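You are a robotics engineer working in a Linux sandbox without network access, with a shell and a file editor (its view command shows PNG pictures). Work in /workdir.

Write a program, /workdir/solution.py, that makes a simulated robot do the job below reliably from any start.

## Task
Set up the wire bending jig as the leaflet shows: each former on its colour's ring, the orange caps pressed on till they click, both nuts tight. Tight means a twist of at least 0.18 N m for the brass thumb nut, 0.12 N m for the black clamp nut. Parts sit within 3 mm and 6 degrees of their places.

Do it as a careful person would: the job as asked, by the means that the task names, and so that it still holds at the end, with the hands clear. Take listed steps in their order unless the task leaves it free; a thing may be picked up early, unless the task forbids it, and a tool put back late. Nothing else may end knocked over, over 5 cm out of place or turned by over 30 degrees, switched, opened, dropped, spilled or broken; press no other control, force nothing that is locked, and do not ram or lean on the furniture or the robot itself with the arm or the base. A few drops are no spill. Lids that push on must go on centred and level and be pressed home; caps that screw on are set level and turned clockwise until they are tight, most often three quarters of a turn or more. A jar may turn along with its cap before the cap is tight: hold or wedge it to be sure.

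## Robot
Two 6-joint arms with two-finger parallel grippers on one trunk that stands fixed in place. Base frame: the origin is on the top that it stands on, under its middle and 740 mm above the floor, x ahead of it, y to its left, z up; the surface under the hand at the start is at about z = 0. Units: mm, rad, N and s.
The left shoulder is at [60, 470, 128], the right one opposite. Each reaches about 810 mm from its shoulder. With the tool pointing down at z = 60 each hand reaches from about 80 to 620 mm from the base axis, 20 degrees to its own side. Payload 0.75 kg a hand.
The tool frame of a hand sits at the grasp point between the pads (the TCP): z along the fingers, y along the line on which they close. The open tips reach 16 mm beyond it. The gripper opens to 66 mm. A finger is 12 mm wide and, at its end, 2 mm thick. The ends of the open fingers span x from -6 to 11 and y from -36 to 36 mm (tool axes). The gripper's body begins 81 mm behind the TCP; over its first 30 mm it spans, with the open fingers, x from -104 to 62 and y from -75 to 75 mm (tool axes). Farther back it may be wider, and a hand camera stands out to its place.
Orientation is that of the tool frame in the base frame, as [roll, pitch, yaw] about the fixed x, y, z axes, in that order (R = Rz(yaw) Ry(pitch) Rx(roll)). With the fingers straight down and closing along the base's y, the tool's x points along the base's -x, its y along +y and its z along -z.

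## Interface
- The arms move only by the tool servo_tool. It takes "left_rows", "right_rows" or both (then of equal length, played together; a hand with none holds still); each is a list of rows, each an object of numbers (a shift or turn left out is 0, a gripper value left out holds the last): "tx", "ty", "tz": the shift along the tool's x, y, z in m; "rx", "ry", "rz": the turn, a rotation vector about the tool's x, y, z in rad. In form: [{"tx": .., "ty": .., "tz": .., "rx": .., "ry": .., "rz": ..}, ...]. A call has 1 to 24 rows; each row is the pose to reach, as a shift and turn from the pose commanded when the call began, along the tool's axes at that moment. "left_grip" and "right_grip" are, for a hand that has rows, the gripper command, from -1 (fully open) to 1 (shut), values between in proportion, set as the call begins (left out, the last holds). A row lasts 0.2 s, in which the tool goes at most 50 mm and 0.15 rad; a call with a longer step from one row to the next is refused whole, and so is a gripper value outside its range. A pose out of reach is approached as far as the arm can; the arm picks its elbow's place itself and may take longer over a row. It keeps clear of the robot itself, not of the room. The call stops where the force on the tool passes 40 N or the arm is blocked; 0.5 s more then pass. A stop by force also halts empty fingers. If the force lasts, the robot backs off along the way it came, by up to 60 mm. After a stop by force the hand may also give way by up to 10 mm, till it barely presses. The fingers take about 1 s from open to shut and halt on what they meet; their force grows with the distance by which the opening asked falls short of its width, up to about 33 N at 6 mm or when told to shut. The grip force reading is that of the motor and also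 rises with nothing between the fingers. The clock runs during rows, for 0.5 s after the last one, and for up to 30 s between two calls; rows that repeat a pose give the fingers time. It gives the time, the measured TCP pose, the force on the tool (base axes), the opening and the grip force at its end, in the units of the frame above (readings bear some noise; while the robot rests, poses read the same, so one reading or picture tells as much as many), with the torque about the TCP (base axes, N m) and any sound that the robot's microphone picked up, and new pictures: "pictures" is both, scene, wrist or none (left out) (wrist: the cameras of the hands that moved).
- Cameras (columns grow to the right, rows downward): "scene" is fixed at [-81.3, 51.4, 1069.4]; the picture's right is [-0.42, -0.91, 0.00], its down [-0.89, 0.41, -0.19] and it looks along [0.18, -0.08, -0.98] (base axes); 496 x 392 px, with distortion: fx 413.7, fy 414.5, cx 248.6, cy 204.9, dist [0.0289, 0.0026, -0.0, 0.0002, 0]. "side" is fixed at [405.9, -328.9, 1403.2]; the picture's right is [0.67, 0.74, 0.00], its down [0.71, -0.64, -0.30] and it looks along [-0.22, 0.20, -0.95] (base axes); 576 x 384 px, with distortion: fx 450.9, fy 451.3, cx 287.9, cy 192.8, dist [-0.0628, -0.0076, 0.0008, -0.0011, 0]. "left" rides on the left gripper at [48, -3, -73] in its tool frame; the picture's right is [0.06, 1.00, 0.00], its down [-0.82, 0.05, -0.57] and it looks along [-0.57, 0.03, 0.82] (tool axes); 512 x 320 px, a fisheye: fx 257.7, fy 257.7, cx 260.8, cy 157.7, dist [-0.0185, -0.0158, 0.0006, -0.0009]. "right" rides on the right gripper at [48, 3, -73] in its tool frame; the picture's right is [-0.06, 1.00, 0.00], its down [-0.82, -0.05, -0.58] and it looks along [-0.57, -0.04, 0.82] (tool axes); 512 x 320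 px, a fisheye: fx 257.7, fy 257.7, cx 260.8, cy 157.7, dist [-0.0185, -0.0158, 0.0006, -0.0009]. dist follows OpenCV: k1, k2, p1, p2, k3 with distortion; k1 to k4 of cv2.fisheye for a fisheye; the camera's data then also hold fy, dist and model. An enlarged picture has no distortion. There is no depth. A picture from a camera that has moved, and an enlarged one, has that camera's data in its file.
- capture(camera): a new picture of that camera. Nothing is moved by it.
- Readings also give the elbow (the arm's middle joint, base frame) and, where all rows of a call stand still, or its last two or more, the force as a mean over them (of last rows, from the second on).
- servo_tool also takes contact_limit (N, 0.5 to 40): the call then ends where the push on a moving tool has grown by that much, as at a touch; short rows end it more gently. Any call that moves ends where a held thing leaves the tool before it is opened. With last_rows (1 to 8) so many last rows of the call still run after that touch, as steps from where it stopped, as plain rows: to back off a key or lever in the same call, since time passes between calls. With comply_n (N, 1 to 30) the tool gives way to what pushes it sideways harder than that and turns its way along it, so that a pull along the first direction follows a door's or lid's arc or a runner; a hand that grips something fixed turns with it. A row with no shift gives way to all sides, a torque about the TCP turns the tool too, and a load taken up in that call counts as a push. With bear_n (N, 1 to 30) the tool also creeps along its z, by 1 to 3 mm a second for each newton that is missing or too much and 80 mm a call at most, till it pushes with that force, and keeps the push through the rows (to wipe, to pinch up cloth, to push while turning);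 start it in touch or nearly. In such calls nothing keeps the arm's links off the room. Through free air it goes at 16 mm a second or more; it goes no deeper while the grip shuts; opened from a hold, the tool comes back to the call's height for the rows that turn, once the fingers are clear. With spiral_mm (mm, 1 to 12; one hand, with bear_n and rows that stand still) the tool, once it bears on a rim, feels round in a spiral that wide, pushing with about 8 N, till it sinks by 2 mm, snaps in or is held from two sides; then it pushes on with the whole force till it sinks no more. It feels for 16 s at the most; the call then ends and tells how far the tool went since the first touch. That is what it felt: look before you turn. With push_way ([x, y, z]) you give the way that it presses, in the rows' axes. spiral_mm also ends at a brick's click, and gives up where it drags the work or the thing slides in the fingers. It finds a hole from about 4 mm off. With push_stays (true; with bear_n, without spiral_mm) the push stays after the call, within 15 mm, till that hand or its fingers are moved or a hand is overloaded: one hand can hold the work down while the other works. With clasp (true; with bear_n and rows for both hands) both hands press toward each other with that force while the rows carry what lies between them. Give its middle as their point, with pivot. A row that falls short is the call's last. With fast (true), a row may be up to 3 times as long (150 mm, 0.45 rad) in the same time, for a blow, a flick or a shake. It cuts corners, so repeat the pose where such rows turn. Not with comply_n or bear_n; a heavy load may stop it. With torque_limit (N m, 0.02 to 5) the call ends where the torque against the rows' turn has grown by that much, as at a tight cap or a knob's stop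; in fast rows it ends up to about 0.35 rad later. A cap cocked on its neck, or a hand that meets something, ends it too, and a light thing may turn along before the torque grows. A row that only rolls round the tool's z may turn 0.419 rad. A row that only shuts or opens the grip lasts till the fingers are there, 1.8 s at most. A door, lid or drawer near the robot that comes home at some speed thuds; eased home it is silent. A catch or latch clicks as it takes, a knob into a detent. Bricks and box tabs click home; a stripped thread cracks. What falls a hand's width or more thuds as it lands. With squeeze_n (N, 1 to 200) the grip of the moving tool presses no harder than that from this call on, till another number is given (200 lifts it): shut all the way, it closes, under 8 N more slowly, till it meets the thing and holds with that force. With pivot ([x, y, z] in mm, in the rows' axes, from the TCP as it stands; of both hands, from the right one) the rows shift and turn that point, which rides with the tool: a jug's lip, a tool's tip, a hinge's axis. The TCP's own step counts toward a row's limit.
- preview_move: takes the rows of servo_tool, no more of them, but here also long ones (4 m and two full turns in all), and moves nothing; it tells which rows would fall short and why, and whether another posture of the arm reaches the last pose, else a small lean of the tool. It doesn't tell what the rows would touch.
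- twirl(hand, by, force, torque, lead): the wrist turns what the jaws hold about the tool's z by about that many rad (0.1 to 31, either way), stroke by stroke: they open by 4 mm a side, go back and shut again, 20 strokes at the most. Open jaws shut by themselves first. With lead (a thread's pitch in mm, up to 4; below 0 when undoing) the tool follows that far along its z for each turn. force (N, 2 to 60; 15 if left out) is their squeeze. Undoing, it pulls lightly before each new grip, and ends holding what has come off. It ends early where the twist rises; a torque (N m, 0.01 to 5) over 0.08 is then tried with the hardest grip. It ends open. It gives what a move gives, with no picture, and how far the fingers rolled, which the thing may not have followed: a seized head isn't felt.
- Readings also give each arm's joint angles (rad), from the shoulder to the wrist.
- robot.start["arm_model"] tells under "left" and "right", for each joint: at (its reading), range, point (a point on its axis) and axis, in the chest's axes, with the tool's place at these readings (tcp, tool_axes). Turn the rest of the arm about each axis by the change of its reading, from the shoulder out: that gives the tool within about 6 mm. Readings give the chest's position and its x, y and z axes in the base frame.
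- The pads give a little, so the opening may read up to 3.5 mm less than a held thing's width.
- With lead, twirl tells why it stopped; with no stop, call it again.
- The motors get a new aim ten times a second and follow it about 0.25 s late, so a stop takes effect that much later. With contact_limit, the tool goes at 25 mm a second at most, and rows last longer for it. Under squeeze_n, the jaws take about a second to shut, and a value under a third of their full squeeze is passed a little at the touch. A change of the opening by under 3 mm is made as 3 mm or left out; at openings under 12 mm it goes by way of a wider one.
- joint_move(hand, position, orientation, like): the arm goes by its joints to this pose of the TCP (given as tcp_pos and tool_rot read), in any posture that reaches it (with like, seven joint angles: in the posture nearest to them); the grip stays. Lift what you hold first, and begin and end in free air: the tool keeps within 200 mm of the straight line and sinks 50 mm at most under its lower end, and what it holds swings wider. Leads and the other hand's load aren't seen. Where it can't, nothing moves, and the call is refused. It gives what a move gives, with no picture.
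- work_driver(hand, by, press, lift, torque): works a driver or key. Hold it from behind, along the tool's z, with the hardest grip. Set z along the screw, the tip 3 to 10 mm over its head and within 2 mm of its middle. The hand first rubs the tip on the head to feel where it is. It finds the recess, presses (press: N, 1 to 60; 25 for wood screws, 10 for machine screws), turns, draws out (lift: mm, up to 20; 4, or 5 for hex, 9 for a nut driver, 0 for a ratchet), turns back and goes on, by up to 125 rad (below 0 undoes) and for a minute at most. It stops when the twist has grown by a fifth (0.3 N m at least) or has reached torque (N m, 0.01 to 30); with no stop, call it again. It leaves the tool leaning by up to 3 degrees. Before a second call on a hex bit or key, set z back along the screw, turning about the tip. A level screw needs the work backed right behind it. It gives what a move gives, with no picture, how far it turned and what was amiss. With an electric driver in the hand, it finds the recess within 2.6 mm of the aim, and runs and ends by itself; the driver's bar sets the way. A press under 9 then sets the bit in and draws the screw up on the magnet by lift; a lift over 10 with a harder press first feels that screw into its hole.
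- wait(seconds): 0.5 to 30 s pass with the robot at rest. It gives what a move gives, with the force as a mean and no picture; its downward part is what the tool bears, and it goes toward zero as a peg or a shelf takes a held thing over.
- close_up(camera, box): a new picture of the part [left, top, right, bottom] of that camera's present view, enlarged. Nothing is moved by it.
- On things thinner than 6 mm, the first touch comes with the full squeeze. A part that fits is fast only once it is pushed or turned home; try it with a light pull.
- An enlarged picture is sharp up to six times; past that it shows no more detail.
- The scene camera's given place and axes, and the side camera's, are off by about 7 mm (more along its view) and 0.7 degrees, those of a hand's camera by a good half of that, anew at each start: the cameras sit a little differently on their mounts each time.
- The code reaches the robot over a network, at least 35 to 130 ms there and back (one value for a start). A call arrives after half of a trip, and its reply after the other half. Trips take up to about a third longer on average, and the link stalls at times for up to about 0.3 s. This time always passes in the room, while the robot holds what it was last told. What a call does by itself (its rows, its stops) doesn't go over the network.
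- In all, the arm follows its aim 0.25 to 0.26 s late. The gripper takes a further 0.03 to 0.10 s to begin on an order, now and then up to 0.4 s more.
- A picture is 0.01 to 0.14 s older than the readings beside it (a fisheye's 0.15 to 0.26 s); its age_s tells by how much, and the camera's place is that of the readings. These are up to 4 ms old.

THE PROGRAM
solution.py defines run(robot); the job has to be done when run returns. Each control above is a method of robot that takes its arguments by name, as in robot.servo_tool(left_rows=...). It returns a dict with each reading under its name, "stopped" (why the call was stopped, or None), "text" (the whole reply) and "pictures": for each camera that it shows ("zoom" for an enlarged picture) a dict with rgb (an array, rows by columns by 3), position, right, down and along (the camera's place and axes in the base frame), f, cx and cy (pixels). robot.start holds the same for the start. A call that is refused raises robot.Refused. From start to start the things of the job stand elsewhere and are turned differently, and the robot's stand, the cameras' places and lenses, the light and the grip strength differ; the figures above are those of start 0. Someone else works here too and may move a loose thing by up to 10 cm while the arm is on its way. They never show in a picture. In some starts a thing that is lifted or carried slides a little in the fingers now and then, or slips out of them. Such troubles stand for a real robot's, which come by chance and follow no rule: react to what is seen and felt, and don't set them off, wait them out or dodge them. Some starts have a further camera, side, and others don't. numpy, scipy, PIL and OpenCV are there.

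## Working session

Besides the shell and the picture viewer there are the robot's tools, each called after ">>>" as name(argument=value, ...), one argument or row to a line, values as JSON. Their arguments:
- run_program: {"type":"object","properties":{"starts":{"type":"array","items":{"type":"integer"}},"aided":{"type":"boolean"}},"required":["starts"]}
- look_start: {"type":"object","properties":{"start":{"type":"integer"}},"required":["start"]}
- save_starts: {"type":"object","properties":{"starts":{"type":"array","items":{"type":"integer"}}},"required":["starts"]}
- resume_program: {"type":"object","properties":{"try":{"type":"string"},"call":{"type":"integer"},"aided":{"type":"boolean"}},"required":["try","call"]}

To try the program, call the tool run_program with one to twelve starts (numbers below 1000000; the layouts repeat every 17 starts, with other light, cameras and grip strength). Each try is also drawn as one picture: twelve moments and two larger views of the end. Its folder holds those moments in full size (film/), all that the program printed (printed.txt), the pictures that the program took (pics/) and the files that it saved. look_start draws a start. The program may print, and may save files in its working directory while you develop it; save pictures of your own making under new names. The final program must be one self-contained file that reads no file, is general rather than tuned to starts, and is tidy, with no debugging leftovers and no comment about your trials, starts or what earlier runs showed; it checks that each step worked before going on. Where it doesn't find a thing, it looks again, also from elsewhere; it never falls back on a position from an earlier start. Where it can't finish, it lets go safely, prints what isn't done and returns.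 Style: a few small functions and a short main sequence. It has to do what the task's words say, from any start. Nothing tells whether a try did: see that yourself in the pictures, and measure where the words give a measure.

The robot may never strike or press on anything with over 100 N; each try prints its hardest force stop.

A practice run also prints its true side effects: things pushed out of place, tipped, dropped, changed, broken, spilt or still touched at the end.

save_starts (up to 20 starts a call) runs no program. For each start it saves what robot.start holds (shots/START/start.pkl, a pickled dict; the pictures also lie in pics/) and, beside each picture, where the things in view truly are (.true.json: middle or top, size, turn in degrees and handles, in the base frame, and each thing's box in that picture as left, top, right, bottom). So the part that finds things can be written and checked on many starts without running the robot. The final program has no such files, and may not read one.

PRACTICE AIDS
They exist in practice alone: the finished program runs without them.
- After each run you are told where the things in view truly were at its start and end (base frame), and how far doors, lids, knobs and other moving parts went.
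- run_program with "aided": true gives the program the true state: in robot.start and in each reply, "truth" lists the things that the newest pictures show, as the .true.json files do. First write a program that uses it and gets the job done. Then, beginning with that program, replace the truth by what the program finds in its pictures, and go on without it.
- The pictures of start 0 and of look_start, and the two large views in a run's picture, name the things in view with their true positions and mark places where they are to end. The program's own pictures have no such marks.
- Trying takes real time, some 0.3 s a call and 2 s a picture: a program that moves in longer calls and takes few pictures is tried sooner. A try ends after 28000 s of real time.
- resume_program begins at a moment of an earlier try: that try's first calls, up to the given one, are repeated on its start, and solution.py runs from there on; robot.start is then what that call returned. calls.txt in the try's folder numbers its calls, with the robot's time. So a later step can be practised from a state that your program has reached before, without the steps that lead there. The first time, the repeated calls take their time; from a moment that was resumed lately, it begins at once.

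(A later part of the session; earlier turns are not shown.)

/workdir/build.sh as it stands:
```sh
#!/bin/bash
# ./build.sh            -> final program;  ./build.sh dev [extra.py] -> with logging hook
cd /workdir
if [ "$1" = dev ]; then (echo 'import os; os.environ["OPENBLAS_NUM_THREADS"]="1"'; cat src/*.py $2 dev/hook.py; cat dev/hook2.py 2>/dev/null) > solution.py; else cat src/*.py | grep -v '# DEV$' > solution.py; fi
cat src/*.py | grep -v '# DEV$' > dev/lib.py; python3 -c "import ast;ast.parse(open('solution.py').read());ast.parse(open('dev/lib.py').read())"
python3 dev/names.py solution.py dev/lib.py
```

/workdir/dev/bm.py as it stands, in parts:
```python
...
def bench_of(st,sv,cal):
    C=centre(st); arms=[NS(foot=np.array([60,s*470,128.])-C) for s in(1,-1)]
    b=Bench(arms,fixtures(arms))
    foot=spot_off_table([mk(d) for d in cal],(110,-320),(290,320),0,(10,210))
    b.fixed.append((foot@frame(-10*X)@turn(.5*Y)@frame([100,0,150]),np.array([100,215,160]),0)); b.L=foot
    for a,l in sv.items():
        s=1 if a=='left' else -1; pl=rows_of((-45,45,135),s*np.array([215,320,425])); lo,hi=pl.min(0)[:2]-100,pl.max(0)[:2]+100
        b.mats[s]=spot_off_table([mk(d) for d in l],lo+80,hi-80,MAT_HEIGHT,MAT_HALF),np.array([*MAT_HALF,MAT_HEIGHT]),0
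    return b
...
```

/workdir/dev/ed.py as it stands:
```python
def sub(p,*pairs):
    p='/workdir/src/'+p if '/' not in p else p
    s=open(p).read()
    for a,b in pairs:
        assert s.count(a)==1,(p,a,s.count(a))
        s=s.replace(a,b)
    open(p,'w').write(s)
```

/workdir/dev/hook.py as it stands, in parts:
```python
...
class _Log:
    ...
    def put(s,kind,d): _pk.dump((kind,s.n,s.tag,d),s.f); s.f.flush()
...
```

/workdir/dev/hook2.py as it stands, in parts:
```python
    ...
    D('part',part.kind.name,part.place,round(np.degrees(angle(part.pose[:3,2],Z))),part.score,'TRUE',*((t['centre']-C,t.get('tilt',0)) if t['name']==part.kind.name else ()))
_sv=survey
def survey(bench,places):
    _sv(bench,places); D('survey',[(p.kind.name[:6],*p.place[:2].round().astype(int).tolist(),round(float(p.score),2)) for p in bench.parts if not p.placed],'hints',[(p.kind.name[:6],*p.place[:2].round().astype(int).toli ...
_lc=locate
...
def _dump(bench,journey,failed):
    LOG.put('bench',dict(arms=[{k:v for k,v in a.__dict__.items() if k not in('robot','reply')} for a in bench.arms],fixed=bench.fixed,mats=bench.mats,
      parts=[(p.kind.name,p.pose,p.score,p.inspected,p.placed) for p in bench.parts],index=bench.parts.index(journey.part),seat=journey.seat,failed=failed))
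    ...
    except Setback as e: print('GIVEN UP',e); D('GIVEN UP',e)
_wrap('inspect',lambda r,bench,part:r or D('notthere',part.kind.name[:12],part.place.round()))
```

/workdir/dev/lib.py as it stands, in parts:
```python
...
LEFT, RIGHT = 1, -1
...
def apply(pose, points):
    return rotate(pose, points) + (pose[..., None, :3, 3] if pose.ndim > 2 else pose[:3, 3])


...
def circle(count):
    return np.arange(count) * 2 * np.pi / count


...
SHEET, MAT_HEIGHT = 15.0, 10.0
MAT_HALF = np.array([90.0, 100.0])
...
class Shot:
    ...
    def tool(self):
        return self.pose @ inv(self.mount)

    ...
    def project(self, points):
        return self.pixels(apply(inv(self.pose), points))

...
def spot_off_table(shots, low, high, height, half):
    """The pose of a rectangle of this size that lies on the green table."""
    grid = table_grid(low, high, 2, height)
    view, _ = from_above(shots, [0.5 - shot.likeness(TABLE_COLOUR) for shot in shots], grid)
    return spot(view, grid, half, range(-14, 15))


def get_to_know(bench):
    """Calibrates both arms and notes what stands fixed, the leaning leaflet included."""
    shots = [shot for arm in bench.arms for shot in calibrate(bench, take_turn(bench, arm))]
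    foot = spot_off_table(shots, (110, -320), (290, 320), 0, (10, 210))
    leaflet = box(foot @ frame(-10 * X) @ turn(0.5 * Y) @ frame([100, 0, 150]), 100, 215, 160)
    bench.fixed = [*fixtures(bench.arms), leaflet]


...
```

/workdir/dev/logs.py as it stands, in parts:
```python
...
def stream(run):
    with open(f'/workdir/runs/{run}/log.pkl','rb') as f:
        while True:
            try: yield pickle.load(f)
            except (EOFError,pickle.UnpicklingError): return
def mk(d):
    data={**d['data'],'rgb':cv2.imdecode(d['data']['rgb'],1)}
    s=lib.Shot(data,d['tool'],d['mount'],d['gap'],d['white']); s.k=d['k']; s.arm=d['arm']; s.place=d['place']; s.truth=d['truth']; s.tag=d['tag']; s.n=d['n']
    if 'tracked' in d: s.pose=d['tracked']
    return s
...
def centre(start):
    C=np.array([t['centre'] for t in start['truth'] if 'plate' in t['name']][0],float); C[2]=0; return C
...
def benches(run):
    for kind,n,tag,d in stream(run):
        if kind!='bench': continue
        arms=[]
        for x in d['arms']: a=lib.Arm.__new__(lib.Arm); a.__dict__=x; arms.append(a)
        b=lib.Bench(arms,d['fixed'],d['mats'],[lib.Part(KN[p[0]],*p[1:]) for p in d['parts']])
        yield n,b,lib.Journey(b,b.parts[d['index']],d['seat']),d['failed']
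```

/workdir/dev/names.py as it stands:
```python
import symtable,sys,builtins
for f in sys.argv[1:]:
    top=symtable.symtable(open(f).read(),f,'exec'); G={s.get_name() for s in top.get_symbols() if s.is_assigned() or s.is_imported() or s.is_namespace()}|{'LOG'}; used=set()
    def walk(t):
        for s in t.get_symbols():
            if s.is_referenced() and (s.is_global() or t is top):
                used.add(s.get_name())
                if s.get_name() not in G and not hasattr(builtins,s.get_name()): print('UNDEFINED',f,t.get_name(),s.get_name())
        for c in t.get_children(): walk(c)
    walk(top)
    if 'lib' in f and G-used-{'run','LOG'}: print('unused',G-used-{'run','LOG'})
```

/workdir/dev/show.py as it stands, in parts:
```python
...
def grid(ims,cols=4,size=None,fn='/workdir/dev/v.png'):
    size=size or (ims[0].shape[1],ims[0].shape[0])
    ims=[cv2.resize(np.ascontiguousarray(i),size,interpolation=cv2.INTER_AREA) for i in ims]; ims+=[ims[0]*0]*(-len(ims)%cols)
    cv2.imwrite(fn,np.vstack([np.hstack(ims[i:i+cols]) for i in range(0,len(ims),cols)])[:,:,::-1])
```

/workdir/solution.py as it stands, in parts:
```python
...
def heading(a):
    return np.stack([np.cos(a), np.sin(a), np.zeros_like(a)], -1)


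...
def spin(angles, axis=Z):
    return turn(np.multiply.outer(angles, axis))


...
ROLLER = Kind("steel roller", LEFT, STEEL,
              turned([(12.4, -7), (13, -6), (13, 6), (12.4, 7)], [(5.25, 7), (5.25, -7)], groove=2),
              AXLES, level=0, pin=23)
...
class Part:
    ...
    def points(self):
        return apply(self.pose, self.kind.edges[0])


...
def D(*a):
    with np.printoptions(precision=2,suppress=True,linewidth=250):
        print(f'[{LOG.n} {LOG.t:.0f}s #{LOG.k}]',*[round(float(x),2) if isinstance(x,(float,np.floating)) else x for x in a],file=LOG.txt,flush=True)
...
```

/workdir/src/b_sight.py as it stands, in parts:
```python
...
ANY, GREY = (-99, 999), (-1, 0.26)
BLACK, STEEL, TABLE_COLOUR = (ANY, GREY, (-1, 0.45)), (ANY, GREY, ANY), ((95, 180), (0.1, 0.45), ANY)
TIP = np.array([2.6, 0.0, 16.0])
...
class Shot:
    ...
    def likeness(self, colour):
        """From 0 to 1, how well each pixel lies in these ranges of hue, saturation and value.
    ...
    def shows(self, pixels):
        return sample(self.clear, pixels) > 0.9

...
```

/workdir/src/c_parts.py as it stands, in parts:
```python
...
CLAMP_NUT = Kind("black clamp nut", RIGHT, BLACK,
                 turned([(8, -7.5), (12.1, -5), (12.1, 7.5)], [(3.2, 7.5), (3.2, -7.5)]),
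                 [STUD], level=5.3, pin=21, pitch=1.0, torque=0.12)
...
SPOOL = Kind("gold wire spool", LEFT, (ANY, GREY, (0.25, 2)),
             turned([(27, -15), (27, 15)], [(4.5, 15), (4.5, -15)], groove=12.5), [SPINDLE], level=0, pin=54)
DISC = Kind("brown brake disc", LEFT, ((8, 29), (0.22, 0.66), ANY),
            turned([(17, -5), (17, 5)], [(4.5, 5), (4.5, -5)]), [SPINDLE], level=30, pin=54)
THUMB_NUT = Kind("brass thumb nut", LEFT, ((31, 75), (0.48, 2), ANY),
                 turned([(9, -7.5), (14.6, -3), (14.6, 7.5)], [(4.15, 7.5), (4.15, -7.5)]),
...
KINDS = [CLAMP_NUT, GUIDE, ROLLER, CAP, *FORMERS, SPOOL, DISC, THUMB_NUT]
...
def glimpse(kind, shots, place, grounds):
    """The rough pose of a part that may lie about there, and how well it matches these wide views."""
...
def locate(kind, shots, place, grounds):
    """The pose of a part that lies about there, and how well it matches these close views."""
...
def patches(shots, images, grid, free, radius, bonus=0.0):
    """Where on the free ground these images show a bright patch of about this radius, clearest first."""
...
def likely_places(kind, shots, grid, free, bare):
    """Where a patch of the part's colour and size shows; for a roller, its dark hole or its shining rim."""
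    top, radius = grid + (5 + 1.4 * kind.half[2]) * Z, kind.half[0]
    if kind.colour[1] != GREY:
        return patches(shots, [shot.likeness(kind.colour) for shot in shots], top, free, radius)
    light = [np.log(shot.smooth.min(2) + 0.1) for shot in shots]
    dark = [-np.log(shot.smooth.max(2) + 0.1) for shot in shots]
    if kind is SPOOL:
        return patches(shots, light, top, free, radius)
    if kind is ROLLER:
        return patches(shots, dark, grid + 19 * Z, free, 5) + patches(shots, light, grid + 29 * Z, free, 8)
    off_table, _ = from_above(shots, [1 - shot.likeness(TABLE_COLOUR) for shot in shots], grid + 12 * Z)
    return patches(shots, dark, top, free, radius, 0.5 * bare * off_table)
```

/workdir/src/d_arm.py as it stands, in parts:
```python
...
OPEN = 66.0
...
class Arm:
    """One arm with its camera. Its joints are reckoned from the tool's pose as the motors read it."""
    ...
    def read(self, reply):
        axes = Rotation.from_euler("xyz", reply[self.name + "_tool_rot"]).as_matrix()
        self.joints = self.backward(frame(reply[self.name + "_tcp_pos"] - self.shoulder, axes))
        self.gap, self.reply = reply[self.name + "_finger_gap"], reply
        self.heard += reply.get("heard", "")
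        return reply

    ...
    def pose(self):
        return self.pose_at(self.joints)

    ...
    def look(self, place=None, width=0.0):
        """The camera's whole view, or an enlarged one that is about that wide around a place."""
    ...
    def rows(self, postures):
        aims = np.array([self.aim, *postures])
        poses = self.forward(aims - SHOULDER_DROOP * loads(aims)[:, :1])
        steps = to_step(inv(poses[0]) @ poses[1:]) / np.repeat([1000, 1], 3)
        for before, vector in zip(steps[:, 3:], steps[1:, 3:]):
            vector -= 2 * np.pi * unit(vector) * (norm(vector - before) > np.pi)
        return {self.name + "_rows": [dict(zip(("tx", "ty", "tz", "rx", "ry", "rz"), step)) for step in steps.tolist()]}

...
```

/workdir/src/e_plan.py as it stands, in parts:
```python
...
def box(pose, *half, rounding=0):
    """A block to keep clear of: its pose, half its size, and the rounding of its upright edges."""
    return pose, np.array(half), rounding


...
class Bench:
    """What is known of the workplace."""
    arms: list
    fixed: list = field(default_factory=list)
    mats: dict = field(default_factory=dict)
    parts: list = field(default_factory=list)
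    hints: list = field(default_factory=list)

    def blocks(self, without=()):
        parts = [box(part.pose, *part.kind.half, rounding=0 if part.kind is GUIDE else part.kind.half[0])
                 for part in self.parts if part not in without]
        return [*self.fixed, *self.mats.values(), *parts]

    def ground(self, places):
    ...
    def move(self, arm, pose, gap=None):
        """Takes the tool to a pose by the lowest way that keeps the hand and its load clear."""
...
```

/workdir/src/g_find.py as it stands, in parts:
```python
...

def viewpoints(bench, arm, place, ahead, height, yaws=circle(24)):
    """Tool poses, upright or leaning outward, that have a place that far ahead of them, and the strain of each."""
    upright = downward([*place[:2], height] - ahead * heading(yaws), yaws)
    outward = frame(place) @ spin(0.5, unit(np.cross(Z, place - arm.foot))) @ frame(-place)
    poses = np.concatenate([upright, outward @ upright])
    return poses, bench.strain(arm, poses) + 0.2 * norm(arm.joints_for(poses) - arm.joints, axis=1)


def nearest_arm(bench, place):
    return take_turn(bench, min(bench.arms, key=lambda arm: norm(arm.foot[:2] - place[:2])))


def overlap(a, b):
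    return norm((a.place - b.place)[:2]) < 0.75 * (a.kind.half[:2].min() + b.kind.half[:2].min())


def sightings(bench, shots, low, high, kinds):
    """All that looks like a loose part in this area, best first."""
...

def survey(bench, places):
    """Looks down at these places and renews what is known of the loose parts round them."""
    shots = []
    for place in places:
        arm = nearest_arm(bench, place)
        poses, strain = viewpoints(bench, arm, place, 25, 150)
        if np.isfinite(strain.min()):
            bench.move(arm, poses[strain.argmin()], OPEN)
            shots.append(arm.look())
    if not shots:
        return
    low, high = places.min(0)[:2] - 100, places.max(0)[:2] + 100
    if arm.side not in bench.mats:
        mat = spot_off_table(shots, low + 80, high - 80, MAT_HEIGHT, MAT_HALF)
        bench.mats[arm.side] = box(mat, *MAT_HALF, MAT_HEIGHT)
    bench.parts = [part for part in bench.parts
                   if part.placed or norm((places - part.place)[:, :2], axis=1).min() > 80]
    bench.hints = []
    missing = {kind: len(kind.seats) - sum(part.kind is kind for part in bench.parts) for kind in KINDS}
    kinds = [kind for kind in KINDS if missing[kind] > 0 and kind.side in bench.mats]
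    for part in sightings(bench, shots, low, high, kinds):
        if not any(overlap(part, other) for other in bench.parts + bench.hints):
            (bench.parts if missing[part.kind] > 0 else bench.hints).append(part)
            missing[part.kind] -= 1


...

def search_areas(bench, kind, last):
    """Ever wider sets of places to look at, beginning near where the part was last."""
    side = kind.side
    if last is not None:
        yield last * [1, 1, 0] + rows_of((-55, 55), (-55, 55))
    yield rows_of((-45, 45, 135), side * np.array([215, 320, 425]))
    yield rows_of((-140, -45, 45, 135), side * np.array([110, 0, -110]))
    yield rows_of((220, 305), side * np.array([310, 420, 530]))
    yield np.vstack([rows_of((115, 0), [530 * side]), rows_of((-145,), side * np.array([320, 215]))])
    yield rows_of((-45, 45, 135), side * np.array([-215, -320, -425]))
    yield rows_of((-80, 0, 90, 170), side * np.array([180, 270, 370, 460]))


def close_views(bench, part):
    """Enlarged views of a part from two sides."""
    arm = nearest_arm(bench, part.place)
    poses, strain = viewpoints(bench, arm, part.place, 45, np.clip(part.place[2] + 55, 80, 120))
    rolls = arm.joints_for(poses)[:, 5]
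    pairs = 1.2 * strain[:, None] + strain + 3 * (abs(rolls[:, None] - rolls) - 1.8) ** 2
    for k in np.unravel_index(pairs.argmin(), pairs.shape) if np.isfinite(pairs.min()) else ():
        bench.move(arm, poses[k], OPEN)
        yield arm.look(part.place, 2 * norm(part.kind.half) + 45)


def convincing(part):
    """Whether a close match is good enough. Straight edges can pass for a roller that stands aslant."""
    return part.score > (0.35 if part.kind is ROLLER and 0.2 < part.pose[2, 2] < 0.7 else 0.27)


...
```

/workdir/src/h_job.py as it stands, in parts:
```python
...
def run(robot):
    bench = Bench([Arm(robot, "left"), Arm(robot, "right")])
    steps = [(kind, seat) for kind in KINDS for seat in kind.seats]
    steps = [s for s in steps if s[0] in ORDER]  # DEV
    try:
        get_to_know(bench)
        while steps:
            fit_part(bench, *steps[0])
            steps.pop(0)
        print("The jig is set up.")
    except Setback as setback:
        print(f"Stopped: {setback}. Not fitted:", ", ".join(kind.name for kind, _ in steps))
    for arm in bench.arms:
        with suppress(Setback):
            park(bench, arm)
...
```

View /workdir/dev/v.png

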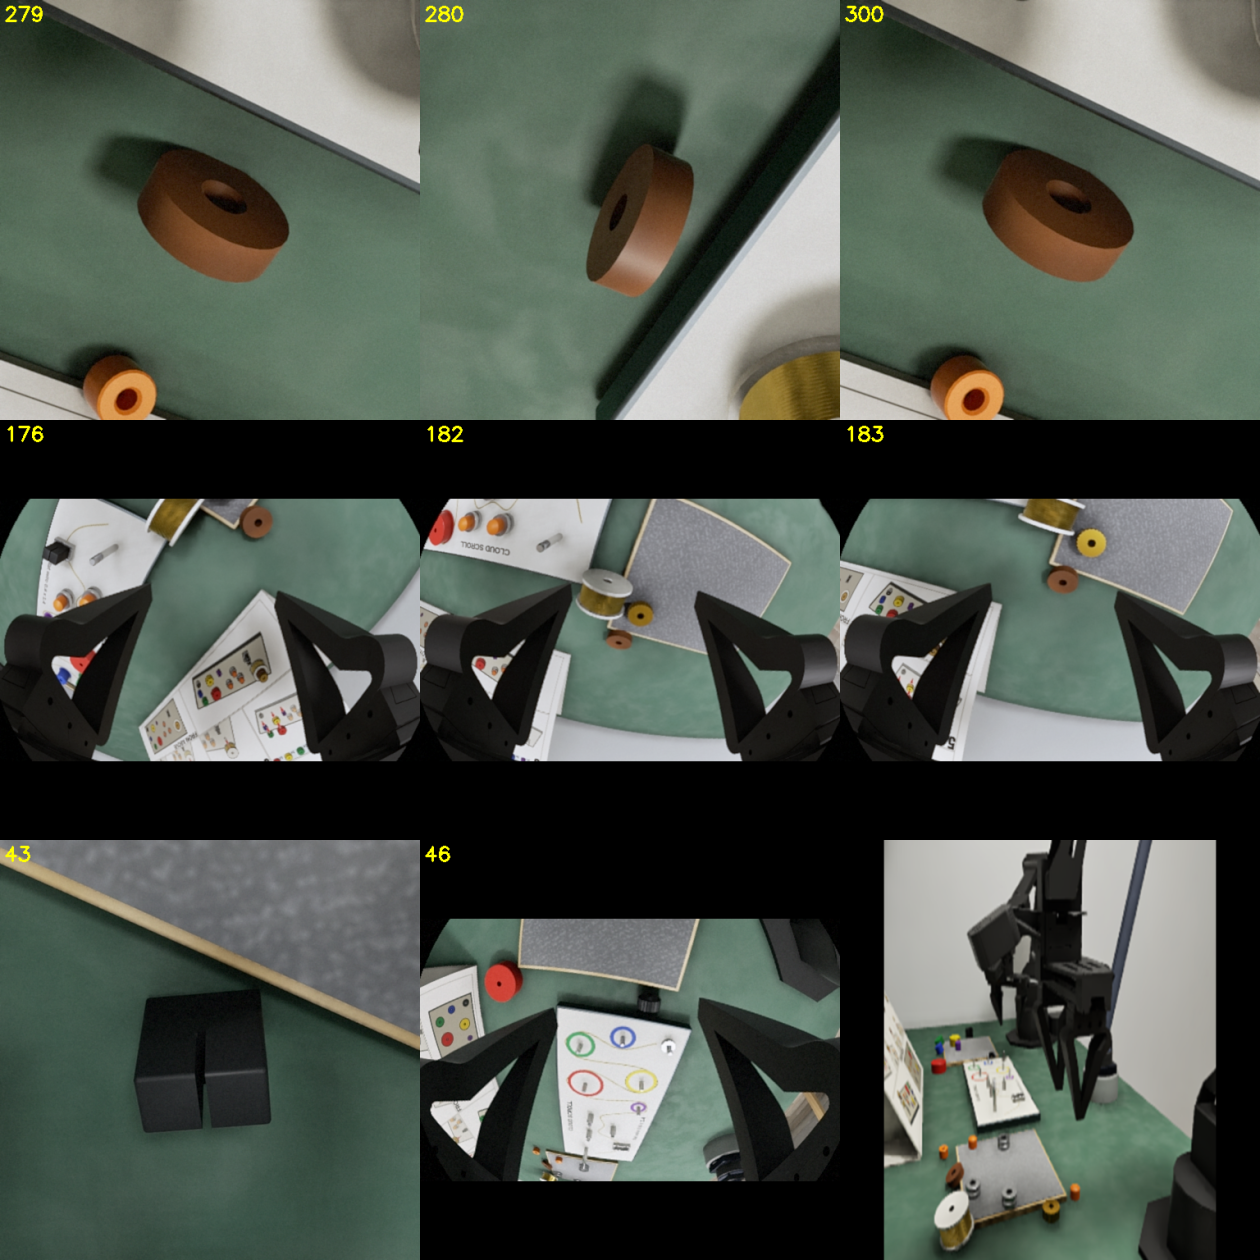

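```bash
cd /workdir/dev && python3 - <<'E'
from ed import sub
s=open('../src/g_find.py').read()
i=s.index('def survey('); j=s.index('def close_views')
s=s[:i]+'''def overview(bench, places):
    """Whole views down onto these places."""
    for place in places:
        arm = nearest_arm(bench, place)
        poses, strain = viewpoints(bench, arm, place, 25, 150)
        if np.isfinite(strain.min()):
            bench.move(arm, poses[strain.argmin()], OPEN)
            yield arm.look()


def note_parts(bench, shots, places, kinds):
    """Renews what is known of the loose parts round these places."""
    bench.parts = [part for part in bench.parts
                   if part.placed or norm((places - part.place)[:, :2], axis=1).min() > 80]
    bench.hints = []
    missing = {kind: len(kind.seats) - sum(part.kind is kind for part in bench.parts) for kind in kinds}
    low, high = places.min(0)[:2] - 100, places.max(0)[:2] + 100
    for part in sightings(bench, shots, low, high, [kind for kind in kinds if shots and missing[kind] > 0]):
        if not any(overlap(part, other) for other in bench.parts + bench.hints):
            (bench.parts if missing[part.kind] > 0 else bench.hints).append(part)
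            missing[part.kind] -= 1


def rows_of(xs, ys, side=LEFT):
    """Places on a grid to one side of the plate, in a to-and-fro order."""
    return np.array([(x, side * y, 0.0) for k, y in enumerate(ys) for x in xs[::(-1) ** k]])


def survey_mat(bench, side):
    """Notes where the mat on one side lies, and the parts on and round it."""
    places = rows_of(*MAT_AREA, side)
    shots = list(overview(bench, places))
    mat = spot_off_table(shots, places.min(0)[:2] - 20, places.max(0)[:2] + 20, MAT_HEIGHT, MAT_HALF)
    bench.fixed.append(box(mat, *MAT_HALF, MAT_HEIGHT))
    note_parts(bench, shots, places, [kind for kind in KINDS if kind.side == side])


def search_areas(side, last):
    """Ever wider sets of places to look at, beginning near where the part was last."""
    if last is not None:
        yield last * [1, 1, 0] + rows_of((-55, 55), (-55, 55))
    yield rows_of(*MAT_AREA, side)
    yield rows_of((-140, -45, 45, 135), (110, 0, -110), side)
    yield rows_of((220, 305), (310, 420, 530), side)
    yield np.vstack([rows_of((115, 0), (530,), side), rows_of((-145,), (320, 215), side)])
    yield rows_of(*MAT_AREA, -side)
    yield rows_of((-80, 0, 90, 170), (180, 270, 370, 460), side)


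'''+s[j:]
open('../src/g_find.py','w').write(s)
sub('g_find.py',("search_areas(bench, kind, last)","search_areas(kind.side, last)"),
("            survey(bench, places)\n","            note_parts(bench, list(overview(bench, places)), places, KINDS)\n"),
("def viewpoints(","MAT_AREA = (-45, 45, 135), (215, 320, 425)\n\n\ndef viewpoints("))
sub('e_plan.py',("    mats: dict = field(default_factory=dict)\n",""),("return [*self.fixed, *self.mats.values(), *parts]","return self.fixed + parts"))
sub('h_job.py',("        get_to_know(bench)\n","        get_to_know(bench)\n        survey_mat(bench, RIGHT)\n        survey_mat(bench, LEFT)\n"))
sub('c_parts.py',("((8, 29), (0.22, 0.66), ANY)","((8, 29), (0.22, 0.9), ANY)"),
("LEFT, ((31, 75), (0.48, 2), ANY),","LEFT, GOLD,"),
('''        return patches(shots, light, top, free, radius)
''','''        gold = [shot.likeness(GOLD) for shot in shots]
        return patches(shots, light, top, free, radius) + patches(shots, gold, grid + 45 * Z, free, 18)
'''),
('''"""Where a patch of the part's colour and size shows; for a roller, its dark hole or its shining rim."""''',
'''"""Where a patch of the part's colour and size shows.

    A roller shows its dark hole or its shining rim, and the spool a white flange or its wire.
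    """'''))
sub('b_sight.py',("BLACK, STEEL, TABLE_COLOUR = (ANY, GREY, (-1, 0.45)), (ANY, GREY, ANY), ((95, 180), (0.1, 0.45), ANY)",
"BLACK, STEEL = (ANY, GREY, (-1, 0.45)), (ANY, GREY, ANY)\nGOLD, TABLE_COLOUR = ((31, 75), (0.48, 2), ANY), ((95, 180), (0.1, 0.45), ANY)"))
s=open('hook2.py').read()
s=s.replace("_sv=survey\ndef survey(bench,places):\n    _sv(bench,places);","_sv=note_parts\ndef note_parts(bench,shots,places,kinds):\n    LOG.put('sv2',(LOG.k,len(shots),places,bench.fixed)); _sv(bench,shots,places,kinds);").replace("mats=bench.mats,","")
open('hook2.py','w').write(s)
s=open('logs.py').read().replace("lib.Bench(arms,d['fixed'],d['mats'],","lib.Bench(arms,d['fixed']+list(d.get('mats',{}).values()),"); open('logs.py','w').write(s)
s=open('bm.py').read().replace("b.mats[s]=spot_off_table([mk(d) for d in l],lo+80,hi-80,MAT_HEIGHT,MAT_HALF),np.array([*MAT_HALF,MAT_HEIGHT]),0","b.fixed.append(box(spot_off_table([mk(d) for d in l],lo+80,hi-80,MAT_HEIGHT,MAT_HALF),*MAT_HALF,MAT_HEIGHT))"); open('bm.py','w').write(s)
E
cd ..; ./build.sh; cd dev; cat > t11.py <<'E'
from logs import *; from lib import *
np.set_printoptions(precision=2,suppress=True,linewidth=200)
for run,kind,kss,c in (('024_start40',SPOOL,(range(175,179),range(181,190)),(19,195)),('024_start47',CLAMP_NUT,(range(45,49),range(53,90)),(-35,-190))):
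    b=list(benches(run))[-1][1]; b.parts=[]
    for ks in kss:
        sh=shots(run,lambda d:d['k'] in ks and d['place'] is None)[1][:9]
        print(run,[s.k for s in sh],[(*p.place.round().astype(int).tolist(),round(float(p.pose[2,2]),1),round(float(p.score),2)) for p in sightings(b,sh,np.array(c)-155,np.array(c)+155,[kind])])
        print(glimpse(kind,sh,np.r_[c,20.],[0,10,15]))
sh=shots('024_start7',lambda d:d['k'] in (279,280))[1]; print(locate(DISC,sh,np.array([105,97,14.]),[0]))
E
python3 t11.py; python3 bl.py disc; python3 bm.py disc,spool
```

```text
024_start40 [175, 176, 177, 178] [(71, 195, 33, 0.0, 0.33)]
(array([[  1.  ,  -0.  ,  -0.01,  17.95],
       [ -0.01,   0.63,  -0.78, 198.71],
       [  0.01,   0.78,   0.63,  27.24],
       [  0.  ,   0.  ,   0.  ,   1.  ]]), np.float64(0.15690705171145936))
024_start40 [181, 182, 183, 184, 185, 186, 187, 188, 189] [(72, 194, 29, 0.0, 0.34), (-65, 145, 42, 0.1, 0.3), (-39, 158, 42, 0.1, 0.2), (-61, 51, 42, 0.9, 0.13), (-59, 39, 42, 0.0, 0.13), (18, 113, 42, 0.0, 0.12)]
(array([[  0.97,   0.14,  -0.18,  14.44],
       [  0.16,   0.14,   0.98, 193.46],
       [  0.16,  -0.98,   0.11,  26.87],
       [  0.  ,   0.  ,   0.  ,   1.  ]]), np.float64(0.13139587291526345))
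024_start47 [45, 46, 47, 48] [(59, -179, 12, 0.5, 0.21), (13, -179, 11, 0.5, 0.2), (-125, -316, 23, 0.4, 0.19), (-23, -193, 13, -0.1, 0.18), (-59, -174, 31, 0.4, 0.15), (-157, -293, 13, 0.4, 0.13), (-172, -279, 13, 0.4, 0.13)]
(array([[   0.05,   -0.01,   -1.  ,  -34.5 ],
       [   0.31,    0.95,    0.01, -189.07],
       [   0.95,   -0.31,    0.05,   21.77],
       [   0.  ,    0.  ,    0.  ,    1.  ]]), np.float64(0.11421007604746324))
024_start47 [61, 62, 63, 64, 65, 66, 67, 68, 69] [(-19, -196, 14, 0.0, 0.16), (50, -177, 27, 0.1, 0.14), (-129, -323, 11, 0.4, 0.14), (-60, -179, 12, 0.1, 0.13)]
(array([[   0.21,   -0.01,   -0.98,  -34.54],
       [  -0.21,    0.98,   -0.05, -193.21],
       [   0.95,    0.22,    0.2 ,   18.65],
       [   0.  ,    0.  ,    0.  ,    1.  ]]), np.float64(0.12971951668673798))
(array([[  0.02,   0.01,   1.  , 102.76],
       [  0.2 ,   0.98,  -0.01,  97.96],
       [ -0.98,   0.2 ,   0.02,  15.08],
       [  0.  ,   0.  ,   0.  ,   1.  ]]), np.float64(0.2625111408372336))
brown brake disc 9 med 0.52 low [(2, 155, 0.39), (10, 142, 0.47), (6, 65, 0.49), (6, 68, 0.5)] bad []
brown brake disc 13 median 0.38 low [(7, 0.3), (3, 0.34), (4, 0.34), (32, 0.34), (6, 0.35)] far []
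false gold wire spool 15 [0.29 0.22 0.19 0.18 0.18 0.16]
gold wire spool 13 median 0.49 low [(13, 0.0), (14, 0.35), (8, 0.38), (4, 0.41), (7, 0.44)] far []
```

```bash
cd /workdir/dev && cat vl.py; cat > t11.py <<'E'
from logs import *; from lib import *; from show import grid
np.set_printoptions(precision=2,suppress=True,linewidth=200)
sh=shots('024_start7',lambda d:d['k'] in (279,280))[1]; s=sh[0]
for u,v in ((185,175),(255,215),(160,215),(225,265)): print([round(float(c[int(v*512/420),int(u*512/420)]),2) for c in s.hsv])
best={}
for kind,n,tag,d in stream('024_start47'):
    if kind=='located' and d[2]==CLAMP_NUT.name and norm(d[3][:2]-(-22,-194))<15 and d[5][1]>best.get(d[0],(0,0))[1]: best[d[0]]=d[5]
for k,(p,sc) in best.items(): print(k,p[:3,3],p[:3,2],round(sc,2))
ims=[]
def draw(kind,sh,p):
  for s in sh:
    im=np.uint8(np.clip(s.rgb,0,1)**.6*255).copy()
    for u in s.project(apply(p,kind.edges[0])): cv2.circle(im,tuple(np.int32(u.round())),1,(0,255,255),-1)
    ims.append(im[96:416,96:416])
draw(DISC,sh,locate(DISC,sh,np.array([105,97,14.]),[0])[0])
for k in list(best)[:1]: draw(CLAMP_NUT,shots('024_start47',lambda d:d['k'] in (k-1,k))[1],best[k][0])
grid(ims,4,(350,350))
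E
python3 t11.py
```

```text
from bm import *; from show import grid
def draw(kind,s,pose,txt='',g=.6):
    im=np.uint8(np.clip(s.rgb,0,1)**g*255).copy()
    P,T,A,B,O,so=kind.edges; si=apply(inv(pose),s.pose[None,:3,3])-P; f,a=dot(si,A)>0,dot(si,B)>0
    for p in s.project(apply(pose,P[(f!=a)|(f&(so>0))])): cv2.circle(im,tuple(np.int32(p*8)),14,(255,255,0),-1,cv2.LINE_AA,3)
    cv2.putText(im,txt,(5,35),0,1.2,(255,255,0),2); return im
if __name__=='__main__':
    ims=[]
    for a in sys.argv[1:]:
        run,ks=a.split(':'); ks=[int(k) for k in ks.split(',')]
        L={}
        for kind,n,tag,d in stream(run):
            if kind=='located' and d[0] in ks and d[5][1]>L.get(d[0],(0,)*5+((0,0),))[5][1]: L[d[0]]=d
        st,sh=shots(run,lambda d:d['k'] in ks or d['k']+1 in ks)
        for s in sh:
            d=L.get(s.k) or L[s.k+1]; ims.append(draw(KN[d[2]],s,d[5][0],f'{s.k} {np.degrees(angle(d[5][0][:3,2],Z)):.0f} {d[5][1]:.2f}'))
    grid(ims,min(len(ims),4),(330,330))
[23.37, 0.61, 0.13]
[20.93, 0.62, 0.14]
[24.01, 0.66, 0.24]
[22.09, 0.59, 0.41]
54 [ -21.3  -194.44   12.34] [-0.11  0.99 -0.08] 0.25
71 [ -20.92 -194.22   12.4 ] [-0.11  0.99 -0.02] 0.25
87 [ -22.86 -191.96   14.84] [ 0.21 -0.93 -0.29] 0.19
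100 [ -24.16 -181.61    9.74] [-0.99 -0.08  0.14] 0.25
```

View /workdir/dev/v.png

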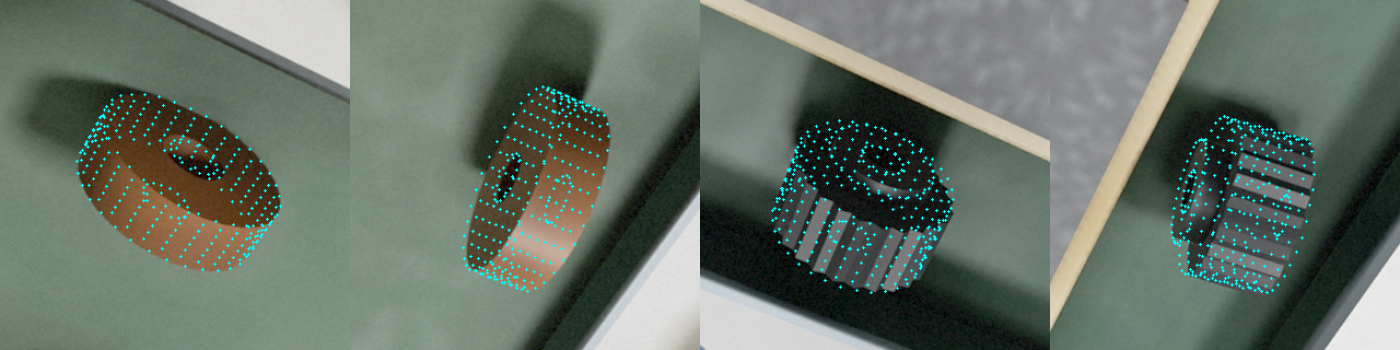

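```bash
cd /workdir/dev && cat > t11.py <<'E'
import glob,os
from logs import *; from lib import *
F={}
for r in sorted(glob.glob('../runs/02[024]_*')):
    run=os.path.basename(r); best={}; tr={}
    for kind,n,tag,d in stream(run):
        if kind=='start': C=centre(d)
        if kind=='shot': tr[d['k']]=d['truth']
        if kind=='located' and d[5][1]>best.get(d[0],(0,0,0))[2]: best[d[0]]=(d[2],*d[5])
    for k,(nm,p,sc) in best.items():
        true=any(t['name']==nm and norm(t['centre']-C-p[:3,3])<8 for t in tr[k])
        if not true or sc<.33: F.setdefault((nm,true),[]).append((round(float(sc),2),run[1:3]+'_'+run[9:],*p[:3,3].astype(int).tolist(),round(float(p[2,2]),1)))
for k,l in sorted(F.items()):
    l=sorted(x for x in l if x[0]<.31 or 'clamp' not in k[0])
    print(k,len(l),*(l[:4] if k[1] else l[::-1][:12 if 'clamp' in k[0] else 4]))
E
python3 t11.py | tr -d "'"
```

```text
(black clamp nut, False) 33 (0.25, 24_47, -20, -194, 12, -0.0) (0.25, 24_47, -21, -194, 12, -0.1) (0.25, 24_47, -24, -181, 9, 0.1) (0.22, 24_47, -63, 163, 15, 0.4) (0.21, 24_47, 35, 248, 19, 0.8) (0.21, 24_47, -57, -167, 27, 0.2) (0.21, 22_54, -47, -184, 24, -0.5) (0.2, 24_7, -53, -385, 19, 0.5) (0.2, 24_47, -69, -159, 15, 0.3) (0.2, 22_54, -54, -185, 26, 0.5) (0.19, 24_47, -22, -191, 14, -0.3) (0.19, 22_54, -13, 174, 9, -0.4)
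(blue former, False) 3 (0.24, 22_45, -2, -145, 12, 0.8) (0.08, 24_44, 3, -372, 81, 0.6) (0.04, 24_47, 112, -277, 28, 0.4)
(brass thumb nut, True) 1 (0.1, 24_44, 70, 187, 11, 0.0)
(brown brake disc, False) 5 (0.06, 24_44, 48, 187, 98, 0.9) (0.03, 24_7, 39, 147, 109, 0.7) (0.03, 24_48, 68, 199, 103, 0.4) (0.02, 24_40, 110, 188, 15, 0.9)
(brown brake disc, True) 7 (0.22, 24_7, 102, 97, 14, 0.0) (0.23, 24_7, 102, 97, 15, 0.0) (0.25, 24_48, 93, 153, 15, 0.0) (0.26, 24_47, 93, 189, 3, 1.0)
(gold wire spool, False) 15 (0.22, 24_40, 200, -107, 40, 0.2) (0.21, 24_40, 206, 131, 32, 0.3) (0.21, 20_35, 191, 109, 35, 0.3) (0.2, 24_40, 205, -115, 37, 0.1)
(gold wire spool, True) 1 (0.25, 24_40, 71, 194, 31, 0.0)
(green former, False) 1 (0.07, 22_45, 104, -210, 84, 0.0)
(orange axle cap, False) 5 (0.1, 22_45, 27, 234, 84, -0.6) (0.05, 24_7, 43, 64, 107, -0.7) (0.05, 22_45, -31, 195, 100, 0.5) (0.02, 24_40, 8, 139, 112, -0.9)
(orange axle cap, True) 6 (0.2, 24_40, 17, 93, 23, 1.0) (0.21, 24_54, -7, 332, 17, 1.0) (0.23, 22_57, -2, 106, 22, 1.0) (0.24, 24_48, -6, 155, 22, 1.0)
(red former, False) 3 (0.15, 22_51, 37, -61, 17, 0.9) (0.08, 22_36, 61, -163, 96, 0.9) (0.05, 24_54, 94, -207, 101, -0.6)
(red former, True) 1 (0.15, 24_48, 54, -92, 35, -0.2)
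(slotted wire guide, False) 27 (0.19, 22_42, -67, -162, 30, 0.9) (0.18, 24_47, 2, -181, 7, -0.0) (0.18, 22_54, 213, -187, 35, -0.9) (0.18, 20_41, -70, -355, 24, -0.0)
(slotted wire guide, True) 2 (0.32, 24_47, 25, -427, 15, 1.0) (0.33, 22_45, -50, -440, 6, 0.0)
(steel roller, False) 110 (0.32, 24_47, 202, -162, 13, 0.4) (0.29, 24_47, 202, -124, 13, 0.4) (0.27, 24_7, -63, 89, 27, 0.4) (0.27, 24_47, 199, -188, 21, 0.4)
(steel roller, True) 7 (0.2, 22_44, 142, 233, 12, 0.1) (0.23, 22_44, 144, 227, 11, 0.2) (0.25, 24_47, -4, 122, 27, 0.0) (0.29, 24_40, 30, 165, 23, 1.0)
(yellow former, False) 2 (0.04, 22_51, 42, -162, 32, 0.2) (0.02, 24_48, 107, -251, 102, 0.5)
(yellow former, True) 1 (0.29, 24_47, -6, -97, 33, 0.0)
```

```bash
cd /workdir/dev && python3 - <<'E'
s=open('../src/g_find.py').read()
i=s.index('def convincing(')
s=s[:i]+'''def merit(part):
    """How far a close match can be trusted. Straight edges can pass for a roller that stands aslant."""
    return part.score - 0.1 * (part.kind is ROLLER and 0.2 < part.pose[2, 2] < 0.7)


def inspect(bench, part):
    """Looks closely at a sighted part. Returns what best matches the views, however poorly.

    A part that was laid on its side keeps its top at the end where it was.
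    """
    shots, rivals = list(close_views(bench, part)), [Part(part.kind, part.pose)]
    grounds, bottom = bench.grounds(part.place), part.points[:, 2].min()
    grounds = [*grounds, bottom] if part.inspected and bottom > max(grounds) + 3 else grounds
    for place in part.place + np.vstack([0 * X, 10 * heading(circle(6))]):
        if shots and max(map(merit, rivals)) < 0.35:
            rivals += [Part(kind, *locate(kind, shots, place, grounds), True)
                       for kind in KINDS if kind.colour == part.kind.colour]
    found = max(rivals, key=merit)
    if part.inspected and found.pose[:2, 2] @ part.pose[:2, 2] < -0.8:
        found.pose = found.pose @ spin(np.pi, X)
    return found


def candidates(bench, kind):
    """Close looks at all that may be a loose part of this kind: first what is known, then ever farther afield."""
    areas = last = None
    while True:
        known = [part for part in bench.parts + bench.hints if not part.placed
                 and (part.kind is kind or part.kind.colour == kind.colour and not part.inspected)]
        if known:
            part = max(known, key=lambda part: part.score + (part.kind is kind))
            found, last = inspect(bench, part), part.place if last is None else last
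            (bench.parts if part in bench.parts else bench.hints).remove(part)
            yield found
            continue
        areas = areas or search_areas(kind.side, last)
        places = next(areas, None)
        if places is None:
            return
        note_parts(bench, list(overview(bench, places)), places, KINDS)


def accept(bench, part):
    bench.parts = [other for other in bench.parts if other.placed or not overlap(part, other)] + [part]
    return part


def find(bench, kind):
    """A loose part of this kind, or None. A doubtful match has to do if the whole bench shows no better."""
    best = Part(kind, np.eye(4))
    for part in candidates(bench, kind):
        if merit(part) > 0.27 and accept(bench, part).kind is kind:
            return part
        if part.kind is kind:
            best = max(best, part, key=merit)
    return accept(bench, best) if merit(best) > 0.22 else None


'''
open('../src/g_find.py','w').write(s)
s=open('hook2.py').read().replace("r or D('notthere',part.kind.name[:12],part.place.round())","merit(r)>.27 or D('notthere',part.kind.name[:12],part.place.round(),r.score)")
open('hook2.py','w').write(s)
E
cd ..; ./build.sh; grep -n -A3 "def fit_part" solution.py | head -3; grep -B3 -A3 "^# ------" solution.py | cat -s | head -0; grep -B22 "did not get round" runs/024_start54/dev.txt runs/024_start47/dev.txt -h | grep -E "part |grasp|resight|UNSET" | cut -c1-150; grep -A40 "===== brown" runs/024_start40/dev.txt | grep -v -E "survey|preview" | cut -c1-150 | head -30
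```

```text
1531:def fit_part(bench, kind, seat):
1532-    """Gets one part home, in as many goes as it takes to turn it upright and to make up for mishaps."""
1533-    failed, home = [], False
[926 1821s #208] UNSETTLED [ 0.41 -1.81  2.56] 39.4
[1200 2469s #405] resight 0.25 [ 0.2   0.11 -0.39]
[1204 2476s #407] part brown brake disc [138.32 299.22  12.95] 27 0.43 TRUE [138. 300.  12.] 26
[1207 2483s #407] grasp left strain 0.72 lean 26.75 slant 0.0 own 317.56
[1208 2483s #408] resight 0.43 [ 1.26  0.09 -0.74]
[1233 2525s #416] part brown brake disc [ 93.56 190.06   4.71] 0 0.44 TRUE [ 93. 191.   5.] 0
[1237 2535s #416] grasp left strain 0.49 lean 0.0 slant 0.0 own 312.25
[1238 2535s #417] resight 0.37 [-0.1  -0.93  0.04]
[1239 2537s #417] UNSETTLED [ 0.42 -0.25  6.31] 45.0
[899 1715s #254] ===== brown brake disc
[903 1724s #256] part brown brake disc [142.16 231.77  10.27] 21 0.46 TRUE [142. 231.  11.] 21
[906 1731s #256] grasp left strain 1.0 lean 21.17 slant 0.0 own 341.46
[907 1731s #257] resight 0.49 [ 0.48 -0.06 -0.36]
[913 1741s #257] gripped 31.6 34.0 [ 0.02 -0.41 -1.01  0.16  0.07 -0.  ]
[916 1747s #257]   >> servo_tool None ['heard: thud']
[917 1749s #257] DROP brown brake  [127. 200. 121.]
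[919 1752s #257] SETBACK dropped on purpose
[923 1760s #259] notthere brown brake  [121. 201. 108.]
[935 1780s #265] part brown brake disc [ 98.57 165.59   5.05] 0 0.34 TRUE [ 98. 165.   5.] 0
[938 1789s #265] grasp left strain 0.42 lean 0.0 slant 0.0 own 291.67
[939 1789s #266] resight 0.37 [-0.12 -0.73 -0.13]
[942 1794s #266] gripped 32.1 34.0 [ 0.56 -0.17 -0.99  0.01  0.17  0.03]
[943 1794s #267] hold 0.16 [ 0.2   0.02 -0.03]
[946 1800s #268] hold 0.23 [ 0.01 -0.06 -0.67]
[946 1800s #268] rival -0.09
[947 1800s #269] plate 1.15 [ 0.28 -0.66  0.22  0.08  0.01 -0.03]
[954 1812s #269] goal [ 28.  130.   50.6] [0. 0. 1.] lean 0.03 strain 0.2 miss [-0.22 -0.25 27.01] elbow 1.29
[955 1814s #269]   sink [-0.8   0.94 20.67] [0.9, -1.0, 0.1] 31.6
[956 1816s #269]   sink [-0.26  0.77 15.24] [0.4, 0.7, -0.1] 31.6
[957 1817s #269]   sink [-0.67  1.25  9.21] [-2.9, 4.3, -2.5] 31.6
[958 1819s #269]   sink [-0.47  0.38  3.38] [1.2, -1.9, 0.3] 31.6
[959 1821s #269]   sink [-0.22  0.23 -1.16] [3.2, -3.4, 0.0] 31.6
[962 1825s #270] resight 0.1 [-0.02  0.25 -0.74]
[966 1832s #272] part brown brake disc [ 28.63 130.05  19.76] 0 0.47 TRUE [ 28. 130.  21.] 0
[969 1839s #272] grasp left strain 0.44 lean 0.0 slant 0.0 own 273.13
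[970 1839s #273] plate 0.37 [-0.26  0.38 -0.73 -0.07 -0.05 -0.18]
[971 1839s #274] resight 0.35 [-0.14  0.08 -0.07]
[975 1846s #274] gripped 32.7 34.0 [-0.59 -0.46  0.21  0.04 -0.07 -0.07]
[976 1846s #275] hold 0.2 [-0.19 -0.6   0.04]
```

```bash
cd /workdir && python3 - <<'E'
import re,ast
s=open('solution.py').read(); L=s.split('\n')
for i,l in enumerate(L):
    if len(l)>120: print('long',i+1)
    if re.match(r'(def |class |@)',l) and not L[i-1].startswith('@') and not (L[i-1]==L[i-2]=='' and L[i-3]!='') and not L[i-2].startswith('# ---'): print('blank',i+1,l)
    if l.startswith('# ---'): print(i+1,[x=='' for x in L[i-3:i]],l[66:])
print(repr(s[-60:]))
names={n.id for n in ast.walk(ast.parse(s)) if isinstance(n,ast.Name)}|{n.attr for n in ast.walk(ast.parse(s)) if isinstance(n,ast.Attribute)}
for n in ast.walk(ast.parse(s)):
    if isinstance(n,(ast.FunctionDef,ast.ClassDef)) and n.name not in names: print('unused',n.name)
for w in set(re.findall(r'\b[A-Z_]{3,}\b',s)):
    if len(re.findall(r'\b'+w+r'\b',s))<2: print('once',w)
E
python3 -m pyflakes solution.py 2>&1 | head
```

```text
21 [False, False, True]  geometry
102 [False, True, True]  the jig and its parts
117 [False, True, True]  pictures
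350 [True, True, True]  finding parts
599 [False, False, False]  the arms
828 [False, True, True]  planning
1059 [False, False, True]  getting to know the bench
1139 [False, True, True]  searching the bench
1290 [True, True, True]  handling
'       with suppress(Setback):\n            park(bench, arm)\n'
unused __init__
unused __init__
unused __init__
once BORDER_REPLICATE
once INTER_LINEAR
once BORDER_CONSTANT
python3.13: No module named pyflakes
```

```bash
cd /workdir && python3 - <<'E'
import glob
fs=sorted(glob.glob('src/*.py'))
for f in fs:
    s=open(f).read().strip('\n'); open(f,'w').write(s+('\n' if f==fs[-1] else '\n\n\n'))
E
./build.sh && cat > dev/t13.py <<'E'
# offline smoke test of the search code with recorded shots
from logs import *; from lib import *; import lib
run='024_start47'; b=list(benches(run))[0][1]; b.fixed=b.fixed[:-1]; b.parts=[]
st,sh=shots(run,lambda d:22<d['k']<60)
W=[s for s in sh if s.place is None][:9]; Cl=[s for s in sh if s.place is not None]
def play(s,path,gap=None,**k): s.rows(path); s.joints=s.aim=np.array(path[-1])
Arm.play=play
Arm.look=lambda s,place=None,width=0:min(W,key=lambda x:norm(x.tool[:3,3]-s.pose[:3,3])) if place is None else min(Cl,key=lambda x:norm(x.place-place)+.01*norm(x.tool[:3,3]-s.pose[:3,3]))
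survey_mat(b,RIGHT); print(b.fixed[-1][0][:2,3],[(p.kind.name[:5],p.place.round()[:2].tolist()) for p in b.parts])
p=find(b,CLAMP_NUT); print(p.place,p.score)
sa=lib.search_areas; lib.search_areas=lambda *a:iter(list(sa(*a))[:2])
p.placed=True; b.hints=[]; lib.KINDS=[DISC]; print(find(b,DISC))
E
cd dev; python3 t13.py
```

```text
[  39. -311.] [('yello', [86.0, -355.0]), ('red f', [150.0, -193.0]), ('black', [5.0, -367.0]), ('purpl', [79.0, -304.0]), ('blue ', [143.0, -321.0]), ('green', [141.0, -381.0]), ('slott', [27.0, -426.0])]
[   4.74615893 -367.42693219   17.8066645 ] 0.4456716628261239
None
```

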